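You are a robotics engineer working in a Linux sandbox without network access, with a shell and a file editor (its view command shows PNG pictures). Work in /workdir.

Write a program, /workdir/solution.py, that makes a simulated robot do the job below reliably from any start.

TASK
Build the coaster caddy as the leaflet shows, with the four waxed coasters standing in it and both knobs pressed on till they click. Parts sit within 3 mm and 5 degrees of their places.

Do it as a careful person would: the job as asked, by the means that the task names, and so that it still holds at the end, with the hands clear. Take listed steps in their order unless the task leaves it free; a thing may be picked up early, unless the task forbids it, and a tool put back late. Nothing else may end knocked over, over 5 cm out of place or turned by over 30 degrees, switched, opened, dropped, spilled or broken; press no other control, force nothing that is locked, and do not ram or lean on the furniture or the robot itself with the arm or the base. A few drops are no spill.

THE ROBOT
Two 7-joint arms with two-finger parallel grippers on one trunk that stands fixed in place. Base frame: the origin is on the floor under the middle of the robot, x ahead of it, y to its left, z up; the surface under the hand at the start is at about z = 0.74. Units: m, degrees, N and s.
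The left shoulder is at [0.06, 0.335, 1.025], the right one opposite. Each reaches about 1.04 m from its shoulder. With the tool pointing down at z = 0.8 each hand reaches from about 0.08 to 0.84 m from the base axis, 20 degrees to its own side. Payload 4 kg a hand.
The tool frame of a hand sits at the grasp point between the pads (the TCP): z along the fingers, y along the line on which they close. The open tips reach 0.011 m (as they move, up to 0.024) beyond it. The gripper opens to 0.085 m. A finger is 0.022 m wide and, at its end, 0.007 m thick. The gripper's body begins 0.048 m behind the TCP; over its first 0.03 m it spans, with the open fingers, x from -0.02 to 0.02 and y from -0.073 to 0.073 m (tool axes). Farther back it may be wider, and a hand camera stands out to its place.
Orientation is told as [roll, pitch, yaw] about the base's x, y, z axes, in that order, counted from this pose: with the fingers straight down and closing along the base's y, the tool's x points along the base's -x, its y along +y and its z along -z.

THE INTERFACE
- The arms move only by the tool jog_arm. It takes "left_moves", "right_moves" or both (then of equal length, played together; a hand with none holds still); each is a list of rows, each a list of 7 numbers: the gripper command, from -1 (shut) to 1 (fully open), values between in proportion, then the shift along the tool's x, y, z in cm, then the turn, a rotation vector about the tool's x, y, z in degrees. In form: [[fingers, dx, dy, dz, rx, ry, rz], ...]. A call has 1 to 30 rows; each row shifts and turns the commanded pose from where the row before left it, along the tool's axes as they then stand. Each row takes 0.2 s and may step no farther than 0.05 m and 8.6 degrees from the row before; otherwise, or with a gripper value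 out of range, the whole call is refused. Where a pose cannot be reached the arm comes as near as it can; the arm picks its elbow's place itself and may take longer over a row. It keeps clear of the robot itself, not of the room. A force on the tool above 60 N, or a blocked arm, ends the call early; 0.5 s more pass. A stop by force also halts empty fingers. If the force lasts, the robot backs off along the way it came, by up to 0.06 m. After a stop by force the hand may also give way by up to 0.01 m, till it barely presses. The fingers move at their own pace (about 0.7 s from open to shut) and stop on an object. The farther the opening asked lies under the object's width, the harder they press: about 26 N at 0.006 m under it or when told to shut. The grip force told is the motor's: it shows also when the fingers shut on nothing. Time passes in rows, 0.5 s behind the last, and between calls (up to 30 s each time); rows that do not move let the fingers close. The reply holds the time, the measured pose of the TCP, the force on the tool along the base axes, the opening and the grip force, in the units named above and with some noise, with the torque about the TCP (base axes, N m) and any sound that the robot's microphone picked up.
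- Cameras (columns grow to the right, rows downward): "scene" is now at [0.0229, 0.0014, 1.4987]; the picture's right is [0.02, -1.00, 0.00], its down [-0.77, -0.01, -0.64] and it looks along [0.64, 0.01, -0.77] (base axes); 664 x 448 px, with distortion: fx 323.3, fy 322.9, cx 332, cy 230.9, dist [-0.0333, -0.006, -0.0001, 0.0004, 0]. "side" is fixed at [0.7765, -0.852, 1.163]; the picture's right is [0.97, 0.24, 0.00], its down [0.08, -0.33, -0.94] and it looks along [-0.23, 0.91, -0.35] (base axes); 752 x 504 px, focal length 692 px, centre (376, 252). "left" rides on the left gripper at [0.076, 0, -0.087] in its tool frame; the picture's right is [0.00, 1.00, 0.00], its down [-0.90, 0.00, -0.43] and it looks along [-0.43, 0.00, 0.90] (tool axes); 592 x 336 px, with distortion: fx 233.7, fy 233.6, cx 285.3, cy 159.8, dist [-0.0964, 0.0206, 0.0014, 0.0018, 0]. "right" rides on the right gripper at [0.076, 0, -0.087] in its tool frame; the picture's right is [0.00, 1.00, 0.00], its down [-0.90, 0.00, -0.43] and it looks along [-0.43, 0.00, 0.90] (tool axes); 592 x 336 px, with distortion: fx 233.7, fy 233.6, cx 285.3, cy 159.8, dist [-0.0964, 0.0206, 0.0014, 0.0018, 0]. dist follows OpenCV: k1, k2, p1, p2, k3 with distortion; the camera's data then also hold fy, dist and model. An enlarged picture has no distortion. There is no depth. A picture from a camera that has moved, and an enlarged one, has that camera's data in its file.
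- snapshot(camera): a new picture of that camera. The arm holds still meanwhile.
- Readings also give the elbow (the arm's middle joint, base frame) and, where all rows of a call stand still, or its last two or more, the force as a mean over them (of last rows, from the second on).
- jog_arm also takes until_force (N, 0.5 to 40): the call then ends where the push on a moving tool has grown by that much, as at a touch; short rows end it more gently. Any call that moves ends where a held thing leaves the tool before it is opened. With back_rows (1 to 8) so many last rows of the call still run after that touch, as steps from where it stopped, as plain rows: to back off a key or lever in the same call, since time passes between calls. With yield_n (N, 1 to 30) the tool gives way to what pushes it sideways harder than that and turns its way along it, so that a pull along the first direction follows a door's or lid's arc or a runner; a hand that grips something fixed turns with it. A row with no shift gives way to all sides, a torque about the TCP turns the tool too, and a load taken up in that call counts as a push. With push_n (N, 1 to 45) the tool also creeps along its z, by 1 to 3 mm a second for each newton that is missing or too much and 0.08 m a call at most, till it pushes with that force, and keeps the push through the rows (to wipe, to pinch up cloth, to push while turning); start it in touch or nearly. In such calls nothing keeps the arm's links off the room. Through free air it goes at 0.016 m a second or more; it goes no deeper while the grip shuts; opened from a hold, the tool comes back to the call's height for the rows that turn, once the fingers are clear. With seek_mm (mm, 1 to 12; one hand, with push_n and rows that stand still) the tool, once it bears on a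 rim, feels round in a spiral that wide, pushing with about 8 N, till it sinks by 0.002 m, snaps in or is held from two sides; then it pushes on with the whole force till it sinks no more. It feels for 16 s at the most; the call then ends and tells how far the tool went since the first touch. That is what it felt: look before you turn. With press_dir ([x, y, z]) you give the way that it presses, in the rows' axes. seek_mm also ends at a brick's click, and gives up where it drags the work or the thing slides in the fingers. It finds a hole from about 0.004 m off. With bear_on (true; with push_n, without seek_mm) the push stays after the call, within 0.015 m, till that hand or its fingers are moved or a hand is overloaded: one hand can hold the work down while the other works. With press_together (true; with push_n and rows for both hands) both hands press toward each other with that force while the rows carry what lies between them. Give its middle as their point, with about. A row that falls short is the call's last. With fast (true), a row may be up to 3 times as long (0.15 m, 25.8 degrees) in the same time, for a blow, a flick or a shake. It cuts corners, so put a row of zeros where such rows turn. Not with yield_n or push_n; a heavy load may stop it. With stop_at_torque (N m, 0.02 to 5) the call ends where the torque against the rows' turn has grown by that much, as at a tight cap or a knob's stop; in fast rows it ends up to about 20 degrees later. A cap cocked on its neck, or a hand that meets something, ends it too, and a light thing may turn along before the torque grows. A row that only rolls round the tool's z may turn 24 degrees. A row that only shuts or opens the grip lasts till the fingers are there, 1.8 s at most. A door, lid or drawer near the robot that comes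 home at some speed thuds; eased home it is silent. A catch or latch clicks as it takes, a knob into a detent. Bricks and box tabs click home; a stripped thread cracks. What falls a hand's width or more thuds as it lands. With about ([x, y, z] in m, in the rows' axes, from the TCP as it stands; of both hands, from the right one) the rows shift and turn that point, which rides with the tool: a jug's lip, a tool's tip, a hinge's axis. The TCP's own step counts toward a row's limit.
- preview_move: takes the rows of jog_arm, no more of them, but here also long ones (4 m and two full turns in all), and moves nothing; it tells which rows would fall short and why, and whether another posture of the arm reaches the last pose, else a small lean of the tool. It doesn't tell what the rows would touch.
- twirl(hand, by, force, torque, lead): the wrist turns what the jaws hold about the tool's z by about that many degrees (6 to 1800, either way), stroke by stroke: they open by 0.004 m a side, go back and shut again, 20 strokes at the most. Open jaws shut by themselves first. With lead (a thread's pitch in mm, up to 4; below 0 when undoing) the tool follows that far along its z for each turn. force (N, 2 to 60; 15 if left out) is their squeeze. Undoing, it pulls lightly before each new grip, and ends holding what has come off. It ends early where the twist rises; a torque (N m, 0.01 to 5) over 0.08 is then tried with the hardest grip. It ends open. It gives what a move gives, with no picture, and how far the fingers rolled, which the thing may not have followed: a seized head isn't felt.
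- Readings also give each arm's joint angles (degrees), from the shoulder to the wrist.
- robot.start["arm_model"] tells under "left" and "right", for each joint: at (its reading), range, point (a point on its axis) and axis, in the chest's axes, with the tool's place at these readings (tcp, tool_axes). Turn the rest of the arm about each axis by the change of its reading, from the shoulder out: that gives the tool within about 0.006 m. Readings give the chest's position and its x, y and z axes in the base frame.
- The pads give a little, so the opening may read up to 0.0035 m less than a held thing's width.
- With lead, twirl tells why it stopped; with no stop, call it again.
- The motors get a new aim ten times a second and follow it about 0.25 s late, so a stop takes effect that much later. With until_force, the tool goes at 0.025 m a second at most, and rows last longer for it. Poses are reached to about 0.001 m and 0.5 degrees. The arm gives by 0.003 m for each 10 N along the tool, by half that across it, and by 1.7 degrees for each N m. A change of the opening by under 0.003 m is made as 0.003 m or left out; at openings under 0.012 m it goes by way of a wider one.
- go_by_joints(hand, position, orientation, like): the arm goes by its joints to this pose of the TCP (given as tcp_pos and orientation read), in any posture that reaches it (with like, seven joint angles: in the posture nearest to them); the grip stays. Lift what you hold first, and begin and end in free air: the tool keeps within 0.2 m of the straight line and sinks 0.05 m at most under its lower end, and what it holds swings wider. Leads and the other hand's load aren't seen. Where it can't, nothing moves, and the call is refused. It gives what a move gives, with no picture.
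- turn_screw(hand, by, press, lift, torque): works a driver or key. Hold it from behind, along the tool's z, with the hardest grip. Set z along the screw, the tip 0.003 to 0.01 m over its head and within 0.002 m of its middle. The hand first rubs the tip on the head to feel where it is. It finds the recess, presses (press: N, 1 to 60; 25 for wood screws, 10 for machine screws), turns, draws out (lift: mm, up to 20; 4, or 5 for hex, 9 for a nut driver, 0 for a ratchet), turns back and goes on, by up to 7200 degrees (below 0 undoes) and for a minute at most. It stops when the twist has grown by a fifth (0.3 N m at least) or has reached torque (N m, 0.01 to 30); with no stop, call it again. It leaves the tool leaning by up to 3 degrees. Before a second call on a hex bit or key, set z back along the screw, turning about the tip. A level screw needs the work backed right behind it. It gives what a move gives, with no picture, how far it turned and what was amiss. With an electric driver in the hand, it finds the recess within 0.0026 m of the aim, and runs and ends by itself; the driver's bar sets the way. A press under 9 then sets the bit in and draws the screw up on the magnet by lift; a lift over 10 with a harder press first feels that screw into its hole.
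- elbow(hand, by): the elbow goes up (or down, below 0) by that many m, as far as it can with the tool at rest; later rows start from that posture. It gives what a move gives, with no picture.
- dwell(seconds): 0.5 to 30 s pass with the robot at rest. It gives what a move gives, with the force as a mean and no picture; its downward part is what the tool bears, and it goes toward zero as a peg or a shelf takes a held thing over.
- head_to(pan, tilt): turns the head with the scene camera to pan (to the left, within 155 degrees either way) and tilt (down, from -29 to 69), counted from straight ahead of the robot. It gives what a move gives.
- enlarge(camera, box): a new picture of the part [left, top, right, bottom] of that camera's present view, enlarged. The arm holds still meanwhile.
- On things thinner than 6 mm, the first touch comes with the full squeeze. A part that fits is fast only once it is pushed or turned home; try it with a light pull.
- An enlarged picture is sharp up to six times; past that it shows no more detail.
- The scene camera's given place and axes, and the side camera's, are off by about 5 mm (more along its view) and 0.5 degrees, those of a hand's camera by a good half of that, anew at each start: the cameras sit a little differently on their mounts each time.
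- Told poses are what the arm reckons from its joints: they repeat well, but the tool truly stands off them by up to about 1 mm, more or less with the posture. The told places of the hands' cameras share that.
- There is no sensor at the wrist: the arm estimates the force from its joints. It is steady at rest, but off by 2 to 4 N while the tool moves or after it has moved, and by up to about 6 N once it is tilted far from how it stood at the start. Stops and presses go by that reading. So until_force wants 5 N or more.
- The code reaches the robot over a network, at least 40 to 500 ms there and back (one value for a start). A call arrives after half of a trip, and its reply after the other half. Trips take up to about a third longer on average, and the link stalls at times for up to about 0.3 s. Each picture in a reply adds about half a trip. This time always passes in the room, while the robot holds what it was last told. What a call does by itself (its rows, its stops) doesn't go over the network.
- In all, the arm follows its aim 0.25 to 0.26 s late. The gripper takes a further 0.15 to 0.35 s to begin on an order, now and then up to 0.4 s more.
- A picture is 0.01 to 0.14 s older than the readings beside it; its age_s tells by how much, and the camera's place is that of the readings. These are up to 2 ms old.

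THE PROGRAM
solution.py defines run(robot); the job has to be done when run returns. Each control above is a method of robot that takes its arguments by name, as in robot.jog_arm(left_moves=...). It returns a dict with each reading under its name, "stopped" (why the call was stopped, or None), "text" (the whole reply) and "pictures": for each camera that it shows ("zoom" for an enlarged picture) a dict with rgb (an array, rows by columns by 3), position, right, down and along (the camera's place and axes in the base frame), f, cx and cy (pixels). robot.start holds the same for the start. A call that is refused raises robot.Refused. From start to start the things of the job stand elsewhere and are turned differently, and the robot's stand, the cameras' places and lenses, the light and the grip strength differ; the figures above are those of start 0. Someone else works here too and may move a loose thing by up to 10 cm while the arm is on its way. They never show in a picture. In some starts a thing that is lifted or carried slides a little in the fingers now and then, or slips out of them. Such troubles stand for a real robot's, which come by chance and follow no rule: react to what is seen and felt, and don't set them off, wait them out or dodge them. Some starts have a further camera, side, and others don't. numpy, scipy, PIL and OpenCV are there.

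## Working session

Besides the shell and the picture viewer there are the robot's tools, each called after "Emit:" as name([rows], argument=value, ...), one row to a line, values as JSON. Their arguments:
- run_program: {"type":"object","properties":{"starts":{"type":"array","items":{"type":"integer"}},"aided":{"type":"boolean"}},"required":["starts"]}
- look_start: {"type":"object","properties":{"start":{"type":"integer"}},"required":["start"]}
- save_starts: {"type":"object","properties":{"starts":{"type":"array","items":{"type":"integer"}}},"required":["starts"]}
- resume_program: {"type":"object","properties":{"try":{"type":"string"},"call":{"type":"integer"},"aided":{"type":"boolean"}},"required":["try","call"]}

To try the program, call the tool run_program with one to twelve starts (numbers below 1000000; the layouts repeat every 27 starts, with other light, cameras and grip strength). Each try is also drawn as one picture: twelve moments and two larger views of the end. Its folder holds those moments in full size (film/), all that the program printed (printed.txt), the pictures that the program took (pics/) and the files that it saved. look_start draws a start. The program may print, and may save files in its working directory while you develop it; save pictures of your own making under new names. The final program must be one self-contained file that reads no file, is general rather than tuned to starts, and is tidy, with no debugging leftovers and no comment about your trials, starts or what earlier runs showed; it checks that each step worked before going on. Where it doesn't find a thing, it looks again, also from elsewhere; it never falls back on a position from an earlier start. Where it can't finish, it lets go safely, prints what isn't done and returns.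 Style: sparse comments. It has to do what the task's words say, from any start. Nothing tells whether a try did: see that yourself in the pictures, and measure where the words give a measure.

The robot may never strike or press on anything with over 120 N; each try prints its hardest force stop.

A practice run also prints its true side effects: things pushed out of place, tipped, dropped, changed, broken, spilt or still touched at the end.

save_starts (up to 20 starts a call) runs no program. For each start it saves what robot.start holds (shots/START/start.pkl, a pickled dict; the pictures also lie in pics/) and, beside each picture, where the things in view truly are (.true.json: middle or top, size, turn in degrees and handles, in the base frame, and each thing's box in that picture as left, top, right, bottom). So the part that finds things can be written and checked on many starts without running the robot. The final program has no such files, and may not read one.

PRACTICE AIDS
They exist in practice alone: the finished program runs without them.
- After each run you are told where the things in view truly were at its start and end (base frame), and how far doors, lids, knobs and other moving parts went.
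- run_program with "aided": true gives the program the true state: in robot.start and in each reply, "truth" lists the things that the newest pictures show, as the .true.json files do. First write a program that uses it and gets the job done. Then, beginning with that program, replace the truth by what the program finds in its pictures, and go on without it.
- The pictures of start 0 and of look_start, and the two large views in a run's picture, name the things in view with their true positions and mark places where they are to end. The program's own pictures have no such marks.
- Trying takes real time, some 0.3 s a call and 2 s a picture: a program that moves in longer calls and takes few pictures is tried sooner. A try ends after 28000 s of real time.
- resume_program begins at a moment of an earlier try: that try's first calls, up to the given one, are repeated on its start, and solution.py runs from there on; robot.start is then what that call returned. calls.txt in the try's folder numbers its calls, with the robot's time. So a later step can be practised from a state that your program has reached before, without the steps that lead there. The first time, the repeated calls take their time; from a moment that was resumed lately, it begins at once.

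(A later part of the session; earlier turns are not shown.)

Emit:
run_program(starts=[125,126,127,128,129,130,131,132,133,134,135,136], aided=true)

```text
start 125: the program ran to its end; ended at 976 s after 403 calls; force stops 0; side effects: none; picture: runs/060_start125/film.png
truly, at the start (base frame, m): caddy base middle [0.595, 0.102, 0.75], turned -48.0 degrees; waxed coaster middle [0.379, 0.307, 0.792], turned 45.0 degrees; waxed coaster middle [0.412, 0.274, 0.792], turned 45.0 degrees; waxed coaster middle [0.444, 0.242, 0.792], turned 45.0 degrees; waxed coaster middle [0.477, 0.209, 0.792], turned 45.0 degrees; caddy end piece middle [0.713, -0.027, 0.83], turned -45.0 degrees; caddy rail middle [0.351, 0.1, 0.751], turned 128.0 degrees; caddy end piece middle [0.758, -0.072, 0.83], turned -45.0 degrees; caddy rail middle [0.553, -0.043, 0.751], turned -56.0 degrees; caddy handle bar middle [0.702, -0.169, 0.746], turned 142.0 degrees; caddy knob middle [0.693, -0.231, 0.751], turned 40.0 degrees; caddy knob middle [0.852, -0.021, 0.751], turned -123.0 degrees; coaster caddy leaflet middle [0.74, 0.24, 0.873], turned -46.0 degrees; red hose plug middle [0.829, -0.2, 0.747], turned -45.0 degrees; red trainer hose middle [0.81, -0.312, 0.744]; red hose plug middle [0.868, -0.238, 0.747], turned -45.0 degrees
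truly, at the end (base frame, m): caddy base middle [0.594, 0.102, 0.75], turned -48.0 degrees; waxed coaster middle [0.379, 0.307, 0.792], turned 45.0 degrees; waxed coaster middle [0.412, 0.274, 0.792], turned 45.0 degrees; waxed coaster middle [0.444, 0.242, 0.792], turned 45.0 degrees; waxed coaster middle [0.477, 0.209, 0.792], turned 45.0 degrees; caddy end piece middle [0.55, 0.151, 0.831], turned -48.0 degrees; caddy rail middle [0.351, 0.1, 0.751], turned 128.0 degrees; caddy end piece middle [0.626, 0.059, 0.766], turned -58.0 degrees; caddy rail middle [0.553, -0.043, 0.751], turned -56.0 degrees; caddy handle bar middle [0.702, -0.169, 0.746], turned 142.0 degrees; caddy knob middle [0.693, -0.231, 0.751], turned 40.0 degrees; caddy knob middle [0.852, -0.021, 0.751], turned -123.0 degrees
Stopped: the end piece can't be reached. Not fitted: 1 x end piece, 2 x rail, 4 x coaster, 1 x handle bar, 2 x knob

start 126: the program ran to its end; ended at 1124 s after 525 calls; force stops 0; side effects: none; picture: runs/060_start126/film.png
truly, at the start (base frame, m): caddy base middle [0.453, -0.138, 0.75], turned -95.0 degrees; waxed coaster middle [0.435, 0.199, 0.792], turned 0.0 degrees; waxed coaster middle [0.435, 0.153, 0.792], turned 0.0 degrees; waxed coaster middle [0.435, 0.107, 0.792], turned 0.0 degrees; waxed coaster middle [0.435, 0.061, 0.792], turned 0.0 degrees; caddy end piece middle [0.435, -0.273, 0.83], turned -90.0 degrees; caddy rail middle [0.26, 0.117, 0.751], turned -96.0 degrees; caddy end piece middle [0.435, -0.337, 0.83], turned -90.0 degrees; caddy rail middle [0.326, 0.063, 0.751], turned -106.0 degrees; caddy handle bar middle [0.299, -0.123, 0.746], turned 97.0 degrees; caddy knob middle [0.305, -0.301, 0.751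], turned 71.0 degrees; caddy knob middle [0.556, -0.332, 0.751], turned 2.0 degrees; coaster caddy leaflet middle [0.65, -0.045, 0.873], turned -90.0 degrees; red hose plug middle [0.395, -0.478, 0.747], turned -90.0 degrees; red hose plug middle [0.395, -0.532, 0.747], turned -90.0 degrees; red trainer hose middle [0.303, -0.543, 0.744]
truly, at the end (base frame, m): caddy base middle [0.452, -0.142, 0.75], turned -95.0 degrees; waxed coaster middle [0.456, -0.104, 0.793], turned -5.0 degrees; waxed coaster middle [0.453, -0.129, 0.793], turned -6.0 degrees; waxed coaster middle [0.451, -0.155, 0.793], turned -5.0 degrees; waxed coaster middle [0.45, -0.181, 0.793], turned -95.0 degrees; caddy end piece middle [0.459, -0.077, 0.831], turned -95.0 degrees; caddy rail middle [0.397, -0.137, 0.787], turned -95.0 degrees; caddy end piece middle [0.446, -0.208, 0.831], turned -95.0 degrees; caddy rail middle [0.508, -0.147, 0.787], turned -95.0 degrees; caddy handle bar middle [0.452, -0.142, 0.898], turned 85.0 degrees; caddy knob middle [0.459, -0.077, 0.915], turned 97.0 degrees; caddy knob middle [0.446, -0.208, 0.915], turned 27.0 degrees; green trainer hose middle [0.303, -0.655, 0.744]; red trainer hose middle [0.303, -0.543, 0.744]; green hose plug middle [0.395, -0.644, 0.747], turned -90.0 degrees
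solution.py:2201: UserWarning: Gimbal lock detected. Setting third angle to zero since it is not possible to uniquely determine all angles.
  r = f(self, *a, **k); after(self, r, *a); return r

start 127: the program ran to its end; ended at 1213 s after 471 calls; force stops 0; side effects: none; picture: runs/060_start127/film.png
truly, at the start (base frame, m): caddy base middle [0.65, 0.012, 0.75], turned -145.0 degrees; waxed coaster middle [0.45, 0.236, 0.792], turned 45.0 degrees; waxed coaster middle [0.482, 0.204, 0.792], turned 45.0 degrees; waxed coaster middle [0.515, 0.171, 0.792], turned 45.0 degrees; waxed coaster middle [0.547, 0.139, 0.792], turned 45.0 degrees; caddy end piece middle [0.783, -0.098, 0.83], turned -45.0 degrees; caddy rail middle [0.394, 0.052, 0.751], turned -59.0 degrees; caddy end piece middle [0.829, -0.143, 0.83], turned -45.0 degrees; caddy rail middle [0.443, 0.114, 0.751], turned -30.0 degrees; caddy handle bar middle [0.586, -0.137, 0.746], turned -27.0 degrees; caddy knob middle [0.843, -0.255, 0.751], turned 95.0 degrees; caddy knob middle [0.711, -0.214, 0.751], turned -78.0 degrees; coaster caddy leaflet middle [0.815, 0.163, 0.873], turned -45.0 degrees
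truly, at the end (base frame, m): caddy base middle [0.65, 0.013, 0.75], turned -145.0 degrees; waxed coaster middle [0.45, 0.236, 0.792], turned 45.0 degrees; waxed coaster middle [0.482, 0.204, 0.792], turned 45.0 degrees; waxed coaster middle [0.515, 0.171, 0.792], turned 45.0 degrees; waxed coaster middle [0.547, 0.139, 0.792], turned 45.0 degrees; caddy end piece middle [0.596, -0.025, 0.831], turned 35.0 degrees; caddy rail middle [0.394, 0.052, 0.751], turned -59.0 degrees; caddy end piece middle [0.831, -0.34, 0.751], turned -27.0 degrees; caddy rail middle [0.443, 0.114, 0.751], turned -30.0 degrees; caddy handle bar middle [0.586, -0.137, 0.746], turned -27.0 degrees; caddy knob middle [0.878, -0.244, 0.751], turned 104.0 degrees; caddy knob middle [0.711, -0.214, 0.751], turned -78.0 degrees
Stopped: the end piece can't be reached. Not fitted: 1 x end piece, 2 x rail, 4 x coaster, 1 x handle bar, 2 x knob

start 128: the program ran to its end; ended at 733 s after 388 calls; force stops 0; side effects: none; picture: runs/060_start128/film.png
truly, at the start (base frame, m): caddy base middle [0.485, -0.09, 0.75], turned -90.0 degrees; waxed coaster middle [0.485, 0.199, 0.792], turned 0.0 degrees; waxed coaster middle [0.485, 0.153, 0.792], turned 0.0 degrees; waxed coaster middle [0.485, 0.107, 0.792], turned 0.0 degrees; waxed coaster middle [0.485, 0.061, 0.792], turned 0.0 degrees; caddy end piece middle [0.485, -0.273, 0.83], turned -90.0 degrees; caddy rail middle [0.294, 0.037, 0.751], turned 82.0 degrees; caddy end piece middle [0.485, -0.337, 0.83], turned -90.0 degrees; caddy rail middle [0.369, 0.15, 0.751], turned -76.0 degrees; caddy handle bar middle [0.359, -0.058, 0.746], turned -92.0 degrees; caddy knob middle [0.316, -0.302, 0.751],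 turned -167.0 degrees; caddy knob middle [0.547, -0.383, 0.751], turned 147.0 degrees; coaster caddy leaflet middle [0.682, -0.041, 0.873], turned -87.0 degrees; red hose plug middle [0.445, -0.478, 0.747], turned -90.0 degrees
truly, at the end (base frame, m): caddy base middle [0.483, -0.092, 0.75], turned -92.0 degrees; waxed coaster middle [0.481, -0.131, 0.793], turned -1.0 degrees; waxed coaster middle [0.483, -0.105, 0.793], turned -2.0 degrees; waxed coaster middle [0.484, -0.08, 0.793], turned -2.0 degrees; waxed coaster middle [0.484, -0.053, 0.793], turned -2.0 degrees; caddy end piece middle [0.485, -0.026, 0.831], turned -92.0 degrees; caddy rail middle [0.428, -0.091, 0.787], turned 88.0 degrees; caddy end piece middle [0.481, -0.159, 0.831], turned -92.0 degrees; caddy rail middle [0.538, -0.094, 0.787], turned -92.0 degrees; caddy handle bar middle [0.482, -0.093, 0.898], turned -92.0 degrees; caddy knob middle [0.485, -0.026, 0.915], turned 161.0 degrees; caddy knob middle [0.481, -0.159, 0.915], turned 175.0 degrees; green trainer hose middle [0.353, -0.655, 0.744]

start 129: the program ran to its end; ended at 651 s after 353 calls; force stops 0; side effects: none; picture: runs/060_start129/film.png
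truly, at the start (base frame, m): caddy base middle [0.377, -0.197, 0.75], turned -124.0 degrees; waxed coaster middle [0.435, 0.099, 0.792], turned 0.0 degrees; waxed coaster middle [0.435, 0.053, 0.792], turned 0.0 degrees; waxed coaster middle [0.435, 0.007, 0.792], turned 0.0 degrees; waxed coaster middle [0.435, -0.039, 0.792], turned 0.0 degrees; caddy end piece middle [0.435, -0.373, 0.83], turned -90.0 degrees; caddy rail middle [0.229, -0.021, 0.751], turned -93.0 degrees; caddy end piece middle [0.435, -0.437, 0.83], turned -90.0 degrees; caddy rail middle [0.312, 0.02, 0.751], turned -105.0 degrees; caddy handle bar middle [0.328, -0.504, 0.746], turned 171.0 degrees; caddy knob middle [0.55, -0.495, 0.751], turned 132.0 degrees; caddy knob middle [0.332, -0.355, 0.751], turned 126.0 degrees; red hose plug middle [0.395, -0.578, 0.747], turned -90.0 degrees; red hose plug middle [0.395, -0.632, 0.747], turned -90.0 degrees; coaster caddy leaflet middle [0.637, -0.181, 0.873], turned -94.0 degrees; red trainer hose middle [0.303, -0.643, 0.744]
truly, at the end (base frame, m): caddy base middle [0.378, -0.198, 0.75], turned -124.0 degrees; waxed coaster middle [0.357, -0.231, 0.793], turned -34.0 degrees; waxed coaster middle [0.371, -0.209, 0.793], turned -34.0 degrees; waxed coaster middle [0.385, -0.187, 0.793], turned -34.0 degrees; waxed coaster middle [0.4, -0.166, 0.793], turned -35.0 degrees; caddy end piece middle [0.415, -0.144, 0.831], turned -124.0 degrees; caddy rail middle [0.332, -0.167, 0.787], turned -124.0 degrees; caddy end piece middle [0.341, -0.253, 0.831], turned -124.0 degrees; caddy rail middle [0.424, -0.229, 0.787], turned -124.0 degrees; caddy handle bar middle [0.377, -0.198, 0.898], turned -124.0 degrees; caddy knob middle [0.34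, -0.253, 0.915], turned 157.0 degrees; caddy knob middle [0.415, -0.144, 0.915], turned 92.0 degrees; green trainer hose middle [0.303, -0.755, 0.744]; red trainer hose middle [0.303, -0.643, 0.744]; green hose plug middle [0.395, -0.744, 0.747], turned -90.0 degrees; green hose plug middle [0.395, -0.69, 0.747], turned -90.0 degrees

start 130: the program ran to its end; ended at 1102 s after 603 calls; force stops 0; side effects: none; picture: runs/060_start130/film.png
truly, at the start (base frame, m): caddy base middle [0.68, -0.001, 0.75], turned 137.0 degrees; waxed coaster middle [0.45, 0.236, 0.792], turned 45.0 degrees; waxed coaster middle [0.482, 0.204, 0.792], turned 45.0 degrees; waxed coaster middle [0.515, 0.171, 0.792], turned 45.0 degrees; waxed coaster middle [0.547, 0.139, 0.792], turned 45.0 degrees; caddy end piece middle [0.783, -0.098, 0.83], turned -45.0 degrees; caddy rail middle [0.424, 0.017, 0.751], turned -49.0 degrees; caddy end piece middle [0.829, -0.143, 0.83], turned -45.0 degrees; caddy rail middle [0.406, 0.107, 0.751], turned -48.0 degrees; caddy handle bar middle [0.582, -0.139, 0.746], turned 134.0 degrees; caddy knob middle [0.585, -0.057, 0.751], turned -6.0 degrees; caddy knob middle [0.681, -0.21, 0.751], turned 37.0 degrees; coaster caddy leaflet middle [0.825, 0.14, 0.873], turned -49.0 degrees
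truly, at the end (base frame, m): caddy base middle [0.678, -0.005, 0.75], turned 138.0 degrees; waxed coaster middle [0.707, -0.032, 0.793], turned -41.0 degrees; waxed coaster middle [0.688, -0.014, 0.793], turned 48.0 degrees; waxed coaster middle [0.669, 0.004, 0.793], turned 48.0 degrees; waxed coaster middle [0.65, 0.021, 0.793], turned 48.0 degrees; caddy end piece middle [0.63, 0.038, 0.831], turned -42.0 degrees; caddy rail middle [0.641, -0.047, 0.787], turned -42.0 degrees; caddy end piece middle [0.727, -0.05, 0.831], turned -42.0 degrees; caddy rail middle [0.716, 0.035, 0.787], turned -42.0 degrees; caddy handle bar middle [0.679, -0.006, 0.898], turned 138.0 degrees; caddy knob middle [0.63, 0.038, 0.915], turned -48.0 degrees; caddy knob middle [0.727, -0.05, 0.915], turned 55.0 degrees

start 131: the program ran to its end; ended at 685 s after 355 calls; force stops 0; side effects: none; picture: runs/060_start131/film.png
truly, at the start (base frame, m): caddy base middle [0.461, -0.073, 0.75], turned -2.0 degrees; waxed coaster middle [0.485, 0.249, 0.792], turned 0.0 degrees; waxed coaster middle [0.485, 0.203, 0.792], turned 0.0 degrees; waxed coaster middle [0.485, 0.157, 0.792], turned 0.0 degrees; waxed coaster middle [0.485, 0.111, 0.792], turned 0.0 degrees; caddy end piece middle [0.485, -0.223, 0.83], turned -90.0 degrees; caddy rail middle [0.308, 0.095, 0.751], turned -77.0 degrees; caddy end piece middle [0.485, -0.287, 0.83], turned -90.0 degrees; caddy rail middle [0.382, 0.182, 0.751], turned -91.0 degrees; caddy handle bar middle [0.306, -0.09, 0.746], turned 76.0 degrees; caddy knob middle [0.492, -0.357, 0.751], turned 58.0 degrees; caddy knob middle [0.324, -0.263, 0.751], turned -114.0 degrees; coaster caddy leaflet middle [0.701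, -0.034, 0.873], turned -90.0 degrees; red hose plug middle [0.445, -0.428, 0.747], turned -90.0 degrees; red hose plug middle [0.445, -0.482, 0.747], turned -90.0 degrees
truly, at the end (base frame, m): caddy base middle [0.462, -0.068, 0.75], turned -3.0 degrees; waxed coaster middle [0.501, -0.069, 0.793], turned -93.0 degrees; waxed coaster middle [0.475, -0.068, 0.793], turned -93.0 degrees; waxed coaster middle [0.449, -0.067, 0.793], turned -93.0 degrees; waxed coaster middle [0.423, -0.066, 0.793], turned -93.0 degrees; caddy end piece middle [0.396, -0.065, 0.831], turned 177.0 degrees; caddy rail middle [0.466, -0.013, 0.787], turned -3.0 degrees; caddy end piece middle [0.528, -0.071, 0.831], turned -3.0 degrees; caddy rail middle [0.459, -0.123, 0.787], turned 177.0 degrees; caddy handle bar middle [0.462, -0.068, 0.898], turned 177.0 degrees; caddy knob middle [0.527, -0.071, 0.915], turned 85.0 degrees; caddy knob middle [0.397, -0.065, 0.915], turned -86.0 degrees; green trainer hose middle [0.353, -0.605, 0.744]

start 132: the program ran to its end; ended at 683 s after 356 calls; force stops 0; side effects: none; picture: runs/060_start132/film.png
truly, at the start (base frame, m): caddy base middle [0.432, -0.092, 0.75], turned -90.0 degrees; waxed coaster middle [0.435, 0.199, 0.792], turned 0.0 degrees; waxed coaster middle [0.435, 0.153, 0.792], turned 0.0 degrees; waxed coaster middle [0.435, 0.107, 0.792], turned 0.0 degrees; waxed coaster middle [0.435, 0.061, 0.792], turned 0.0 degrees; caddy end piece middle [0.435, -0.273, 0.83], turned -90.0 degrees; caddy rail middle [0.271, 0.103, 0.751], turned -95.0 degrees; caddy end piece middle [0.435, -0.337, 0.83], turned -90.0 degrees; caddy rail middle [0.324, 0.138, 0.751], turned -89.0 degrees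; caddy handle bar middle [0.292, -0.084, 0.746], turned -79.0 degrees; caddy knob middle [0.305, -0.242, 0.751], turned 174.0 degrees; caddy knob middle [0.301, -0.297, 0.751], turned 48.0 degrees; coaster caddy leaflet middle [0.633, -0.078, 0.873], turned -93.0 degrees; red hose plug middle [0.395, -0.478, 0.747], turned -90.0 degrees
truly, at the end (base frame, m): caddy base middle [0.435, -0.092, 0.75], turned -90.0 degrees; waxed coaster middle [0.434, -0.053, 0.793], turned 0.0 degrees; waxed coaster middle [0.435, -0.078, 0.793], turned 1.0 degrees; waxed coaster middle [0.435, -0.104, 0.793], turned 0.0 degrees; waxed coaster middle [0.435, -0.131, 0.793], turned 0.0 degrees; caddy end piece middle [0.435, -0.026, 0.831], turned -90.0 degrees; caddy rail middle [0.379, -0.092, 0.787], turned -90.0 degrees; caddy end piece middle [0.435, -0.158, 0.831], turned -90.0 degrees; caddy rail middle [0.49, -0.092, 0.787], turned -90.0 degrees; caddy handle bar middle [0.435, -0.092, 0.898], turned -90.0 degrees; caddy knob middle [0.435, -0.026, 0.915], turned -156.0 degrees; caddy knob middle [0.435, -0.158, 0.915], turned 78.0 degrees; green trainer hose middle [0.303, -0.655, 0.744]; red trainer hose middle [0.303, -0.543, 0.744]; green hose plug middle [0.395, -0.644, 0.747], turned -90.0 degrees

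start 133: the program ran to its end; ended at 712 s after 351 calls; force stops 0; side effects: none; picture: runs/060_start133/film.png
truly, at the start (base frame, m): caddy base middle [0.53, -0.133, 0.75], turned -84.0 degrees; waxed coaster middle [0.535, 0.199, 0.792], turned 0.0 degrees; waxed coaster middle [0.535, 0.153, 0.792], turned 0.0 degrees; waxed coaster middle [0.535, 0.107, 0.792], turned 0.0 degrees; waxed coaster middle [0.535, 0.061, 0.792], turned 0.0 degrees; caddy end piece middle [0.535, -0.273, 0.83], turned -90.0 degrees; caddy rail middle [0.365, 0.119, 0.751], turned -74.0 degrees; caddy end piece middle [0.535, -0.337, 0.83], turned -90.0 degrees; caddy rail middle [0.441, 0.135, 0.751], turned -93.0 degrees; caddy handle bar middle [0.376, -0.068, 0.746], turned -82.0 degrees; caddy knob middle [0.427, -0.277, 0.751], turned -114.0 degrees; caddy knob middle [0.397, -0.214, 0.751], turned 57.0 degrees; coaster caddy leaflet middle [0.726, -0.052, 0.873], turned -92.0 degrees; red hose plug middle [0.495, -0.478, 0.747], turned -90.0 degrees
truly, at the end (base frame, m): caddy base middle [0.527, -0.134, 0.75], turned -83.0 degrees; waxed coaster middle [0.531, -0.173, 0.793], turned 97.0 degrees; waxed coaster middle [0.528, -0.147, 0.793], turned 7.0 degrees; waxed coaster middle [0.526, -0.121, 0.793], turned 7.0 degrees; waxed coaster middle [0.523, -0.096, 0.793], turned 7.0 degrees; caddy end piece middle [0.52, -0.068, 0.831], turned -83.0 degrees; caddy rail middle [0.473, -0.141, 0.787], turned -83.0 degrees; caddy end piece middle [0.535, -0.2, 0.831], turned -83.0 degrees; caddy rail middle [0.582, -0.127, 0.787], turned -83.0 degrees; caddy handle bar middle [0.527, -0.134, 0.898], turned -83.0 degrees; caddy knob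 middle [0.535, -0.2, 0.915], turned -105.0 degrees; caddy knob middle [0.52, -0.068, 0.915], turned 63.0 degrees; green trainer hose middle [0.403, -0.655, 0.744]

start 134: the program ran to its end; ended at 730 s after 349 calls; force stops 0; side effects: none; picture: runs/060_start134/film.png
truly, at the start (base frame, m): caddy base middle [0.441, -0.126, 0.75], turned 71.0 degrees; waxed coaster middle [0.435, 0.199, 0.792], turned 0.0 degrees; waxed coaster middle [0.435, 0.153, 0.792], turned 0.0 degrees; waxed coaster middle [0.435, 0.107, 0.792], turned 0.0 degrees; waxed coaster middle [0.435, 0.061, 0.792], turned 0.0 degrees; caddy end piece middle [0.435, -0.273, 0.83], turned -90.0 degrees; caddy rail middle [0.251, 0.083, 0.751], turned 99.0 degrees; caddy end piece middle [0.435, -0.337, 0.83], turned -90.0 degrees; caddy rail middle [0.342, 0.106, 0.751], turned -95.0 degrees; caddy handle bar middle [0.319, -0.396, 0.746], turned -4.0 degrees; caddy knob middle [0.24, -0.162, 0.751], turned 3.0 degrees; caddy knob middle [0.324, -0.263, 0.751], turned -28.0 degrees; coaster caddy leaflet middle [0.644, -0.09, 0.873], turned -90.0 degrees; red hose plug middle [0.395, -0.478, 0.747], turned -90.0 degrees; red hose plug middle [0.395, -0.532, 0.747], turned -90.0 degrees; green hose plug middle [0.395, -0.59, 0.747], turned -90.0 degrees
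truly, at the end (base frame, m): caddy base middle [0.441, -0.13, 0.75], turned 70.0 degrees; waxed coaster middle [0.427, -0.166, 0.793], turned -20.0 degrees; waxed coaster middle [0.436, -0.141, 0.793], turned -20.0 degrees; waxed coaster middle [0.445, -0.118, 0.793], turned -21.0 degrees; waxed coaster middle [0.454, -0.093, 0.793], turned -20.0 degrees; caddy end piece middle [0.464, -0.068, 0.831], turned -110.0 degrees; caddy rail middle [0.389, -0.11, 0.787], turned 70.0 degrees; caddy end piece middle [0.418, -0.192, 0.831], turned -110.0 degrees; caddy rail middle [0.493, -0.149, 0.787], turned -110.0 degrees; caddy handle bar middle [0.441, -0.13, 0.898], turned 69.0 degrees; caddy knob middle [0.464, -0.068, 0.915], turned 12.0 degrees; caddy knob middle [0.418, -0.192, 0.915], turned -18.0 degrees; green trainer hose middle [0.303, -0.655, 0.744]; red trainer hose middle [0.303, -0.543, 0.744]; green hose plug middle [0.395, -0.644, 0.747], turned -90.0 degrees

start 135: the program ran to its end; ended at 715 s after 389 calls; force stops 0; side effects: none; picture: runs/060_start135/film.png
truly, at the start (base frame, m): caddy base middle [0.67, 0.028, 0.75], turned -44.0 degrees; waxed coaster middle [0.45, 0.236, 0.792], turned 45.0 degrees; waxed coaster middle [0.482, 0.204, 0.792], turned 45.0 degrees; waxed coaster middle [0.515, 0.171, 0.792], turned 45.0 degrees; waxed coaster middle [0.547, 0.139, 0.792], turned 45.0 degrees; caddy end piece middle [0.783, -0.098, 0.83], turned -45.0 degrees; caddy rail middle [0.433, 0.063, 0.751], turned -12.0 degrees; caddy end piece middle [0.829, -0.143, 0.83], turned -45.0 degrees; caddy rail middle [0.594, -0.054, 0.751], turned 137.0 degrees; caddy handle bar middle [0.668, -0.19, 0.746],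 turned -43.0 degrees; caddy knob middle [0.85, -0.244, 0.751], turned 105.0 degrees; caddy knob middle [0.533, -0.119, 0.751], turned 132.0 degrees; coaster caddy leaflet middle [0.833, 0.122, 0.873], turned -45.0 degrees
truly, at the end (base frame, m): caddy base middle [0.669, 0.02, 0.75], turned -45.0 degrees; waxed coaster middle [0.696, -0.008, 0.793], turned 46.0 degrees; waxed coaster middle [0.678, 0.011, 0.793], turned 45.0 degrees; waxed coaster middle [0.66, 0.029, 0.793], turned 45.0 degrees; waxed coaster middle [0.641, 0.047, 0.793], turned 45.0 degrees; caddy end piece middle [0.622, 0.066, 0.831], turned -45.0 degrees; caddy rail middle [0.708, 0.059, 0.787], turned 135.0 degrees; caddy end piece middle [0.716, -0.026, 0.831], turned -45.0 degrees; caddy rail middle [0.63, -0.019, 0.787], turned 135.0 degrees; caddy handle bar middle [0.669, 0.02, 0.898], turned -45.0 degrees; caddy knob middle [0.716, -0.026, 0.915], turned 89.0 degrees; caddy knob middle [0.622, 0.066, 0.915], turned 147.0 degrees

start 136: the program ran to its end; ended at 2468 s after 1287 calls; force stops 0; side effects: none; picture: runs/060_start136/film.png
truly, at the start (base frame, m): caddy base middle [0.477, -0.079, 0.75], turned 97.0 degrees; waxed coaster middle [0.485, 0.249, 0.792], turned 0.0 degrees; waxed coaster middle [0.485, 0.203, 0.792], turned 0.0 degrees; waxed coaster middle [0.485, 0.157, 0.792], turned 0.0 degrees; waxed coaster middle [0.485, 0.111, 0.792], turned 0.0 degrees; caddy end piece middle [0.485, -0.223, 0.83], turned -90.0 degrees; caddy rail middle [0.315, 0.171, 0.751], turned -84.0 degrees; caddy end piece middle [0.485, -0.287, 0.83], turned -90.0 degrees; caddy rail middle [0.38, 0.125, 0.751], turned 97.0 degrees; caddy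 handle bar middle [0.321, -0.085, 0.746], turned 62.0 degrees; caddy knob middle [0.499, -0.403, 0.751], turned 93.0 degrees; caddy knob middle [0.383, -0.26, 0.751], turned 174.0 degrees; red hose plug middle [0.445, -0.428, 0.747], turned -90.0 degrees; coaster caddy leaflet middle [0.687, -0.013, 0.873], turned -93.0 degrees; red hose plug middle [0.445, -0.482, 0.747], turned -90.0 degrees; red trainer hose middle [0.353, -0.493, 0.744]
truly, at the end (base frame, m): caddy base middle [0.477, -0.077, 0.75], turned 96.0 degrees; waxed coaster middle [0.485, 0.249, 0.792], turned 0.0 degrees; waxed coaster middle [0.485, 0.203, 0.792], turned 0.0 degrees; waxed coaster middle [0.485, 0.157, 0.792], turned 0.0 degrees; waxed coaster middle [0.485, 0.111, 0.792], turned 0.0 degrees; caddy end piece middle [0.469, -0.011, 0.831], turned -84.0 degrees; caddy rail middle [0.422, -0.082, 0.787], turned -84.0 degrees; caddy end piece middle [0.484, -0.142, 0.831], turned -84.0 degrees; caddy rail middle [0.531, -0.072, 0.795], turned 96.0 degrees; caddy handle bar middle [0.321, -0.085, 0.746], turned 62.0 degrees; caddy knob middle [0.499, -0.403, 0.751], turned 93.0 degrees; caddy knob middle [0.383, -0.26, 0.751], turned 174.0 degrees; green trainer hose middle [0.353, -0.605, 0.744]
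Stopped: the rail doesn't sit right. Not fitted: 1 x rail, 4 x coaster, 1 x handle bar, 2 x knob
```

```bash
cd /workdir; for r in 125 127 136; do echo == $r; grep -n "PLAN\|TROUBLE\|LOCATED\|truth\|DROP\|NOTE proud" runs/060_start$r/log.txt | cut -c1-230 | head -40; done
```

```text
== 125
10:  29 PLAN end piece Grip right cost 1.61 part (707.7 -23.4 760.0 | [ 0.   0.  44.8]) grip (-1.5 0.0 121.3 | [  0.  22. 180.]) rock 0 seat (66.0 0.0 0.0 | [  0.   0. -90.]) 0
49:  87 PLAN end piece Grip right cost 1.18 part (757.7 -70.6 760.0 | [ 0.   0.  45.1]) grip (-1.5 0.0 121.3 | [  0.  22. 180.]) rock 0 seat (-66.0 0.0 0.0 | [  0.   0. -90.]) 0
68: 112 DROP end piece row 18 of 24 held (665.4 24.1 791.9 | [-0.1 -0.1 42.6])
69: 112 TROUBLE the end piece slipped out
97: 168 LOCATED end piece True loose [('(679.4 11.2 766.0 | [  90.    0. -131.])', array([626.4,  57.3, 766. ]))] fitted 1
98: 168       truth [([0.55, 0.151, 0.831], -48.0, 0), ([0.626, 0.059, 0.766], -58.0, 90)]
100: 211 TROUBLE the end piece can't be reached
130: 300 LOCATED end piece True loose [('(679.3 13.1 766.0 | [  90.     0.  -131.1])', array([626.4,  59.3, 766. ]))] fitted 1
131: 300       truth [([0.55, 0.151, 0.831], -48.0, 0), ([0.626, 0.059, 0.766], -58.0, 90)]
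133: 355 TROUBLE the end piece can't be reached
160: 424 LOCATED end piece True loose [('(679.5 13.2 766.0 | [  90.     0.  -131.2])', array([626.6,  59.4, 766. ]))] fitted 1
161: 424       truth [([0.55, 0.151, 0.831], -48.0, 0), ([0.626, 0.059, 0.766], -58.0, 90)]
163: 490 TROUBLE the end piece can't be reached
191: 569 LOCATED end piece True loose [('(679.4 13.4 766.0 | [  90.     0.  -131.1])', array([626.5,  59.5, 766. ]))] fitted 1
192: 569       truth [([0.55, 0.151, 0.831], -48.0, 0), ([0.626, 0.059, 0.766], -58.0, 90)]
194: 624 TROUBLE the end piece can't be reached
221: 690 LOCATED end piece True loose [('(679.3 13.2 766.0 | [  90.     0.  -131.2])', array([626.4,  59.5, 766. ]))] fitted 1
222: 690       truth [([0.55, 0.151, 0.831], -48.0, 0), ([0.626, 0.059, 0.766], -58.0, 90)]
224: 731 TROUBLE the end piece can't be reached
251: 812 LOCATED end piece True loose [('(679.4 13.1 766.0 | [  90.     0.  -131.1])', array([626.5,  59.4, 766. ]))] fitted 1
252: 812       truth [([0.55, 0.151, 0.831], -48.0, 0), ([0.626, 0.059, 0.766], -58.0, 90)]
254: 915 TROUBLE the end piece can't be reached
281: 974 LOCATED end piece True loose [('(679.4 13.4 766.0 | [  90.     0.  -131.1])', array([626.5,  59.6, 766. ]))] fitted 1
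282: 974       truth [([0.55, 0.151, 0.831], -48.0, 0), ([0.626, 0.059, 0.766], -58.0, 90)]
284:1022 TROUBLE the end piece can't be reached
311:1079 LOCATED end piece True loose [('(679.4 13.1 766.0 | [  90.     0.  -131.2])', array([626.5,  59.3, 766. ]))] fitted 1
312:1079       truth [([0.55, 0.151, 0.831], -48.0, 0), ([0.626, 0.059, 0.766], -58.0, 90)]
314:1118 TROUBLE the end piece can't be reached
342:1181 LOCATED end piece True loose [('(679.5 13.1 766.0 | [  90.     0.  -131.1])', array([626.6,  59.4, 766. ]))] fitted 1
343:1181       truth [([0.55, 0.151, 0.831], -48.0, 0), ([0.626, 0.059, 0.766], -58.0, 90)]
345:1221 TROUBLE the end piece can't be reached
372:1283 LOCATED end piece True loose [('(679.4 13.0 766.0 | [  90.     0.  -131.2])', array([626.5,  59.3, 766. ]))] fitted 1
373:1283       truth [([0.55, 0.151, 0.831], -48.0, 0), ([0.626, 0.059, 0.766], -58.0, 90)]
375:1330 TROUBLE the end piece can't be reached
402:1389 LOCATED end piece True loose [('(679.3 13.2 766.0 | [  90.    -0.  -131.1])', array([626.4,  59.4, 766. ]))] fitted 1
403:1389       truth [([0.55, 0.151, 0.831], -48.0, 0), ([0.626, 0.059, 0.766], -58.0, 90)]
405:1453 TROUBLE the end piece can't be reached
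432:1521 LOCATED end piece True loose [('(679.5 13.3 766.0 | [  90.     0.  -131.1])', array([626.6,  59.5, 766. ]))] fitted 1
433:1521       truth [([0.55, 0.151, 0.831], -48.0, 0), ([0.626, 0.059, 0.766], -58.0, 90)]
435:1573 TROUBLE the end piece can't be reached
== 127
9:  32 PLAN end piece Grip right cost 1.76 part (775.4 -105.2 760.0 | [ 0.   0.  44.6]) grip (-1.5 0.0 121.3 | [  0.  22. 180.]) rock 0 seat (-66.0 0.0 0.0 | [ 0.  0. 90.]) 0
54: 100 PLAN end piece Grip left cost 4.00 part (829.0 -141.9 760.0 | [ 0.   0.  45.1]) grip (0.0 19.8 134.0 | [-0. 45. 90.]) rock 0 seat (66.0 0.0 0.0 | [ 0.  0. 90.]) 0
179: 303 TROUBLE the end piece slid in the fingers
193: 359 PLAN end piece Grip right cost 3.56 part (768.1 -283.3 753.5 | [ 0.   0.  44.5]) grip (0.0 16.5 135.8 | [-0. 30. 90.]) rock 0 seat (66.0 0.0 0.0 | [ 0.  0. 90.]) 0
229: 435 LOCATED end piece True loose [('(780.4 -290.4 745.1 | [86.8 -1.3 45.8])', array([ 830.6, -339.3,  749. ]))] fitted 1
230: 435       truth [([0.596, -0.025, 0.831], 35.0, 0), ([0.831, -0.34, 0.751], -27.0, 87)]
232: 495 TROUBLE the end piece can't be reached
257: 573 LOCATED end piece True loose [('(780.0 -290.5 746.1 | [87.  -1.3 45.7])', array([ 830.2, -339.6,  749.8]))] fitted 1
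258: 573       truth [([0.596, -0.025, 0.831], 35.0, 0), ([0.831, -0.34, 0.751], -27.0, 87)]
260: 638 TROUBLE the end piece can't be reached
285: 712 LOCATED end piece True loose [('(780.1 -290.5 746.0 | [87.  -1.2 45.7])', array([ 830.2, -339.5,  749.7]))] fitted 1
286: 712       truth [([0.596, -0.025, 0.831], 35.0, 0), ([0.831, -0.34, 0.751], -27.0, 87)]
288: 782 TROUBLE the end piece can't be reached
313: 865 LOCATED end piece True loose [('(780.0 -290.4 746.1 | [87.  -1.2 45.7])', array([ 830.2, -339.5,  749.8]))] fitted 1
314: 865       truth [([0.596, -0.025, 0.831], 35.0, 0), ([0.831, -0.34, 0.751], -27.0, 87)]
316: 916 TROUBLE the end piece can't be reached
341: 982 LOCATED end piece True loose [('(780.1 -290.4 745.7 | [87.  -1.4 45.8])', array([ 830.3, -339.4,  749.4]))] fitted 1
342: 982       truth [([0.596, -0.025, 0.831], 35.0, 0), ([0.831, -0.34, 0.751], -27.0, 87)]
344:1028 TROUBLE the end piece can't be reached
371:1100 LOCATED end piece True loose [('(780.0 -290.6 746.1 | [87.  -1.4 45.7])', array([ 830.1, -339.7,  749.8]))] fitted 1
372:1100       truth [([0.596, -0.025, 0.831], 35.0, 0), ([0.831, -0.34, 0.751], -27.0, 87)]
374:1144 TROUBLE the end piece can't be reached
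402:1221 LOCATED end piece True loose [('(780.3 -290.3 745.9 | [87.1 -1.5 45.8])', array([ 830.5, -339.3,  749.5]))] fitted 1
403:1221       truth [([0.596, -0.025, 0.831], 35.0, 0), ([0.831, -0.34, 0.751], -27.0, 87)]
405:1276 TROUBLE the end piece can't be reached
431:1342 LOCATED end piece True loose [('(780.0 -290.4 746.1 | [87.  -1.2 45.7])', array([ 830.1, -339.5,  749.8]))] fitted 1
432:1342       truth [([0.596, -0.025, 0.831], 35.0, 0), ([0.831, -0.34, 0.751], -27.0, 87)]
434:1415 TROUBLE the end piece can't be reached
459:1485 LOCATED end piece True loose [('(780.1 -290.4 746.0 | [87.  -1.3 45.7])', array([ 830.3, -339.4,  749.7]))] fitted 1
460:1485       truth [([0.596, -0.025, 0.831], 35.0, 0), ([0.831, -0.34, 0.751], -27.0, 87)]
462:1539 TROUBLE the end piece can't be reached
489:1607 LOCATED end piece True loose [('(780.3 -290.4 745.6 | [87.  -1.4 45.7])', array([ 830.5, -339.5,  749.3]))] fitted 1
490:1607       truth [([0.596, -0.025, 0.831], 35.0, 0), ([0.831, -0.34, 0.751], -27.0, 87)]
492:1650 TROUBLE the end piece can't be reached
520:1728 LOCATED end piece True loose [('(780.2 -290.4 745.9 | [87.2 -1.3 45.7])', array([ 830.4, -339.5,  749.4]))] fitted 1
521:1728       truth [([0.596, -0.025, 0.831], 35.0, 0), ([0.831, -0.34, 0.751], -27.0, 87)]
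523:1772 TROUBLE the end piece can't be reached
549:1846 LOCATED end piece True loose [('(780.3 -290.4 745.9 | [87.  -1.4 45.7])', array([ 830.5, -339.4,  749.6]))] fitted 1
550:1846       truth [([0.596, -0.025, 0.831], 35.0, 0), ([0.831, -0.34, 0.751], -27.0, 87)]
552:1890 TROUBLE the end piece can't be reached
== 136
9:  28 PLAN end piece Grip right cost 0.52 part (474.3 -220.4 760.0 | [ 0.   0.  -0.4]) grip (0.0 0.0 123.0 | [0. 0. 0.]) rock 0 seat (66.0 0.0 0.0 | [  0.   0. -90.]) 0
49:  90 PLAN end piece Grip right cost 0.37 part (484.5 -286.3 760.0 | [ 0.  0. -0.]) grip (0.0 0.0 123.0 | [  0.   0. 180.]) rock 0 seat (-66.0 0.0 0.0 | [  0.   0. -90.]) 0
88: 151 PLAN rail Grip right cost 0.45 part (310.4 168.2 740.0 | [ 0.   0.  95.8]) grip (0.0 0.0 29.0 | [  0.   0. 180.]) rock 0 seat (0.0 55.0 16.0 | [0. 0. 0.]) 0
132: 250 NOTE proud 0.1
142: 259 PLAN rail Grip right cost 1.98 part (378.9 125.3 740.0 | [ 0.   0.  96.4]) grip (4.4 -0.0 32.0 | [  0. -12. 180.]) rock 9 seat (0.0 -55.0 16.0 | [0. 0. 0.]) 0
162: 293 DROP rail row 20 of 41 held (363.6 -34.5 799.7 | [-0.2 -0.2 96.7])
163: 293 TROUBLE the rail slipped out
189: 347 LOCATED rail True loose [('(371.6 -16.9 745.0 | [90.  -0.  96.3])', array([382.5, -15.7, 745. ]))] fitted 3
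190: 347       truth [([0.422, -0.083, 0.787], -83.0, 0), ([0.383, -0.016, 0.745], 96.0, 90)]
193: 359 PLAN rail Grip right cost 1.13 part (371.6 -16.9 745.0 | [90.  -0.  96.3]) grip (40.0 21.0 11.0 | [-90.   0.   0.]) rock 0 seat False 0.0
215: 432 PLAN rail Pivot right cost 0.12 part (541.5 -310.4 745.0 | [90.  0. -0.]) grip (-44.5 22.5 43.6 | [  0. -86. -90.]) rock 0 seat False 0.0
231: 473 PLAN rail Grip right cost 0.97 part (541.5 -310.4 740.0 | [ 0.  0. -0.]) grip (25.0 -0.0 29.0 | [  0.   0. 180.]) rock 0 seat (0.0 -55.0 16.0 | [0. 0. 0.]) 0
275: 579 NOTE proud 8.1
299: 621 NOTE proud 8.3
323: 659 NOTE proud 7.9
332: 663 TROUBLE the rail doesn't sit right
359: 719 LOCATED rail False loose [] fitted 3
360: 719       truth [([0.422, -0.082, 0.787], -83.0, 0), ([0.532, -0.073, 0.795], 97.0, 180)]
392: 794 LOCATED rail False loose [] fitted 3
393: 794       truth [([0.422, -0.082, 0.787], -83.0, 0), ([0.532, -0.073, 0.795], 97.0, 180)]
421: 865 LOCATED rail True loose [('(530.7 -71.3 783.4 | [ -0.7  -0.  -83.5])', array([530.9, -71.3, 794.4]))] fitted 3
422: 865       truth [([0.422, -0.082, 0.787], -83.0, 0), ([0.532, -0.073, 0.795], 97.0, 180)]
425: 873 PLAN rail Grip right cost 0.08 part (530.7 -71.3 783.4 | [ -0.7  -0.  -83.5]) grip (0.0 0.0 29.0 | [  0.   0. 180.]) rock 0 seat (0.0 -55.0 16.0 | [  0.   0. 180.]) 0
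468: 943 NOTE proud 7.9
492: 979 NOTE proud 7.7
516:1015 NOTE proud 7.8
525:1019 TROUBLE the rail doesn't sit right
553:1069 LOCATED rail True loose [('(531.5 -72.6 784.2 | [ -1.8   0.  -83.4])', array([531.8, -72.5, 795.2]))] fitted 3
554:1069       truth [([0.422, -0.082, 0.787], -83.0, 0), ([0.532, -0.073, 0.795], 96.0, 180)]
557:1074 PLAN rail Grip right cost 0.26 part (531.5 -72.6 784.2 | [ -1.8   0.  -83.4]) grip (0.0 0.0 29.0 | [0. 0. 0.]) rock 0 seat (0.0 -55.0 16.0 | [  0.   0. 180.]) 0
598:1153 NOTE proud 8.2
622:1190 NOTE proud 8.0
646:1225 NOTE proud 8.2
655:1228 TROUBLE the rail doesn't sit right
684:1274 LOCATED rail False loose [] fitted 3
685:1274       truth [([0.422, -0.083, 0.787], -83.0, 0), ([0.531, -0.073, 0.795], 96.0, 180)]
715:1335 LOCATED rail False loose [] fitted 3
716:1335       truth [([0.422, -0.083, 0.787], -83.0, 0), ([0.531, -0.073, 0.795], 96.0, 180)]
744:1386 LOCATED rail True loose [('(530.3 -71.7 804.8 | [179.9  -0.3  96.2])', array([530.4, -71.6, 793.8]))] fitted 3
745:1386       truth [([0.422, -0.083, 0.787], -83.0, 0), ([0.531, -0.073, 0.795], 96.0, 180)]
```

```bash
cd /workdir && for r in 126 128 129 130 131 132 133 134 135; do echo == $r; grep -n "PLAN.*\(Drag\|Pivot\|seat False\)\|TROUBLE\|LOCATED\|DROP" runs/060_start$r/log.txt | cut -c1-170; done
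```

```text
== 126
209: 408 DROP coaster row 10 of 33 held (372.9 7.8 769.3 | [-0.1 -0.1  0.1])
210: 408 TROUBLE the coaster slipped out
236: 464 LOCATED coaster True loose [('(420.3 -31.6 747.5 | [-75.1  -0.2  -0.2])', array([420.5,  14.3, 759.7]))] fitted 4
240: 478 PLAN coaster Drag right cost -0.90 part (420.3 -31.6 747.5 | [-75.1  -0.2  -0.2]) grip (0.0 -23.7 47.5 | [90. 90.  0.]) rock 15 seat False 0.0
254: 512 TROUBLE the right hand was stopped: stopped in row 3 (right hand): the held thing left the tool; the commanded pose is now the measured one
284: 583 LOCATED coaster True loose [('(282.9 29.8 747.5 | [-90.   -0.  -87.2])', array([330.4,  32.2, 747.5]))] fitted 4
288: 593 PLAN coaster Drag left cost -0.99 part (282.9 29.8 747.5 | [-90.   -0.  -87.2]) grip (0.0 -23.7 47.5 | [ -90.  -60. -180.]) rock 0 seat False 0.0
327: 674 LOCATED coaster True loose [('(279.3 49.3 747.5 | [-90.   -0.  -88.8])', array([326.8,  50.3, 747.5]))] fitted 4
331: 680 PLAN coaster Pivot left cost 0.25 part (279.3 49.3 747.5 | [-90.   -0.  -88.8]) grip (-21.0 -22.5 -21.4 | [172.9 -86.  -82.9]) rock 0 seat False 0.0
565:1075 TROUBLE the handle bar slid in the fingers
632:1169 TROUBLE the handle bar doesn't sit right
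663:1223 LOCATED handle bar True loose [('(300.3 -98.0 740.0 | [   0.     0.  -121.9])', array([300.3, -98. , 746. ]))] fitted 8
== 128
103: 171 DROP rail row 9 of 20 held (339.3 -24.0 769.9 | [ 0.1 -0.1 89.3])
104: 171 TROUBLE the rail slipped out
130: 225 LOCATED rail True loose [('(331.4 -8.0 740.0 | [  0.   0. -91.])', array([331.4,  -8. , 751. ]))] fitted 2
307: 566 TROUBLE the coaster slid in the fingers
312: 585 TROUBLE the coaster slipped out
339: 638 LOCATED coaster True loose [('(340.5 -201.9 740.0 | [  0.    0.  -54.3])', array([ 340.5, -201.9,  787.5]))] fitted 5
== 129
269: 444 DROP coaster row 25 of 39 held (282.1 -104.3 807.1 | [  2.    3.8 -34.9])
270: 444 TROUBLE the coaster slipped out
296: 493 LOCATED coaster True loose [('(305.4 -98.4 740.0 | [  0.    0.  -32.9])', array([305.4, -98.4, 787.5]))] fitted 5
== 130
155: 288 TROUBLE the rail slipped out
187: 366 LOCATED rail True loose [('(498.0 7.4 740.0 | [  0.    0.  -46.8])', array([498. ,   7.4, 751. ]))] fitted 3
320: 628 DROP coaster row 14 of 42 held (519.2 48.2 776.7 | [ 1.9 -3.7 47.3])
321: 628 TROUBLE the coaster slipped out
352: 697 LOCATED coaster True loose [('(506.6 46.8 740.0 | [ 0.   0.  37.6])', array([506.6,  46.8, 787.5]))] fitted 5
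424: 822 TROUBLE the coaster slipped out
451: 880 LOCATED coaster True loose [('(495.9 -48.4 740.0 | [ 0.   0.  50.2])', array([495.9, -48.4, 787.5]))] fitted 6
525: 998 TROUBLE the coaster slid in the fingers
576:1086 LOCATED coaster True loose [('(442.3 44.0 747.6 | [-77.4   0.6 -47.8])', array([476.8,  75.1, 758. ]))] fitted 7
580:1094 PLAN coaster Drag left cost -0.98 part (442.3 44.0 747.6 | [-77.4   0.6 -47.8]) grip (0.0 -23.7 47.5 | [ -90.  -75. -180.]) rock 13 seat False 0.0
622:1161 LOCATED coaster True loose [('(427.6 36.7 747.5 | [-90.    0.  -44.1])', array([460.7,  70.8, 747.5]))] fitted 7
626:1167 PLAN coaster Pivot left cost 0.11 part (427.6 36.7 747.5 | [-90.    0.  -44.1]) grip (-11.8 -22.5 -21.3 | [-162.6   85.8  107.4]) rock 0 seat False 0.0
661:1237 TROUBLE the coaster slipped out
692:1292 LOCATED coaster True loose [('(488.2 86.7 740.0 | [  0.    0.  134.7])', array([488.2,  86.7, 787.5]))] fitted 7
== 131
336: 599 DROP coaster row 14 of 32 held (499.8 141.1 778.5 | [ -0.1  -0.5 -13. ])
337: 599 TROUBLE the coaster slipped out
368: 658 LOCATED coaster True loose [('(470.4 166.0 760.0 | [0.  0.  2.4])', array([470.4, 166. , 807.5]))] fitted 7
== 132
301: 525 DROP coaster row 13 of 37 held (347.6 65.0 777.6 | [-0.1 -0.2 -0. ])
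302: 525 TROUBLE the coaster slipped out
332: 588 LOCATED coaster True loose [('(355.3 86.4 753.1 | [ -1.  -15.6   3.2])', array([342.5,  86.4, 798.8]))] fitted 6
== 133
352: 612 DROP coaster row 15 of 43 held (462.1 92.0 778.7 | [ 2.1 -3.6  6.4])
353: 612 TROUBLE the coaster slipped out
383: 683 LOCATED coaster True loose [('(389.1 105.2 740.0 | [ 0.  -0.   9.1])', array([389.1, 105.2, 787.5]))] fitted 7
== 134
396: 737 DROP handle bar row 18 of 37 held (491.0 -308.0 777.4 | [  -0.1   -0.2 -110.7])
397: 737 TROUBLE the handle bar slipped out
423: 793 LOCATED handle bar True loose [('(490.8 -311.5 760.0 | [   0.     0.  -108.5])', array([ 490.8, -311.5,  766. ]))] fitted 8
== 135
304: 537 DROP coaster row 13 of 31 held (486.8 83.3 777.8 | [ 0.4 -0.4 44.8])
305: 537 TROUBLE the coaster slipped out
331: 586 LOCATED coaster True loose [('(491.1 105.6 757.7 | [ -0.2 -20.4  45.7])', array([479.3,  93.9, 802.2]))] fitted 6
435: 777 TROUBLE the coaster doesn't sit right
463: 841 LOCATED coaster True loose [] fitted 8
```

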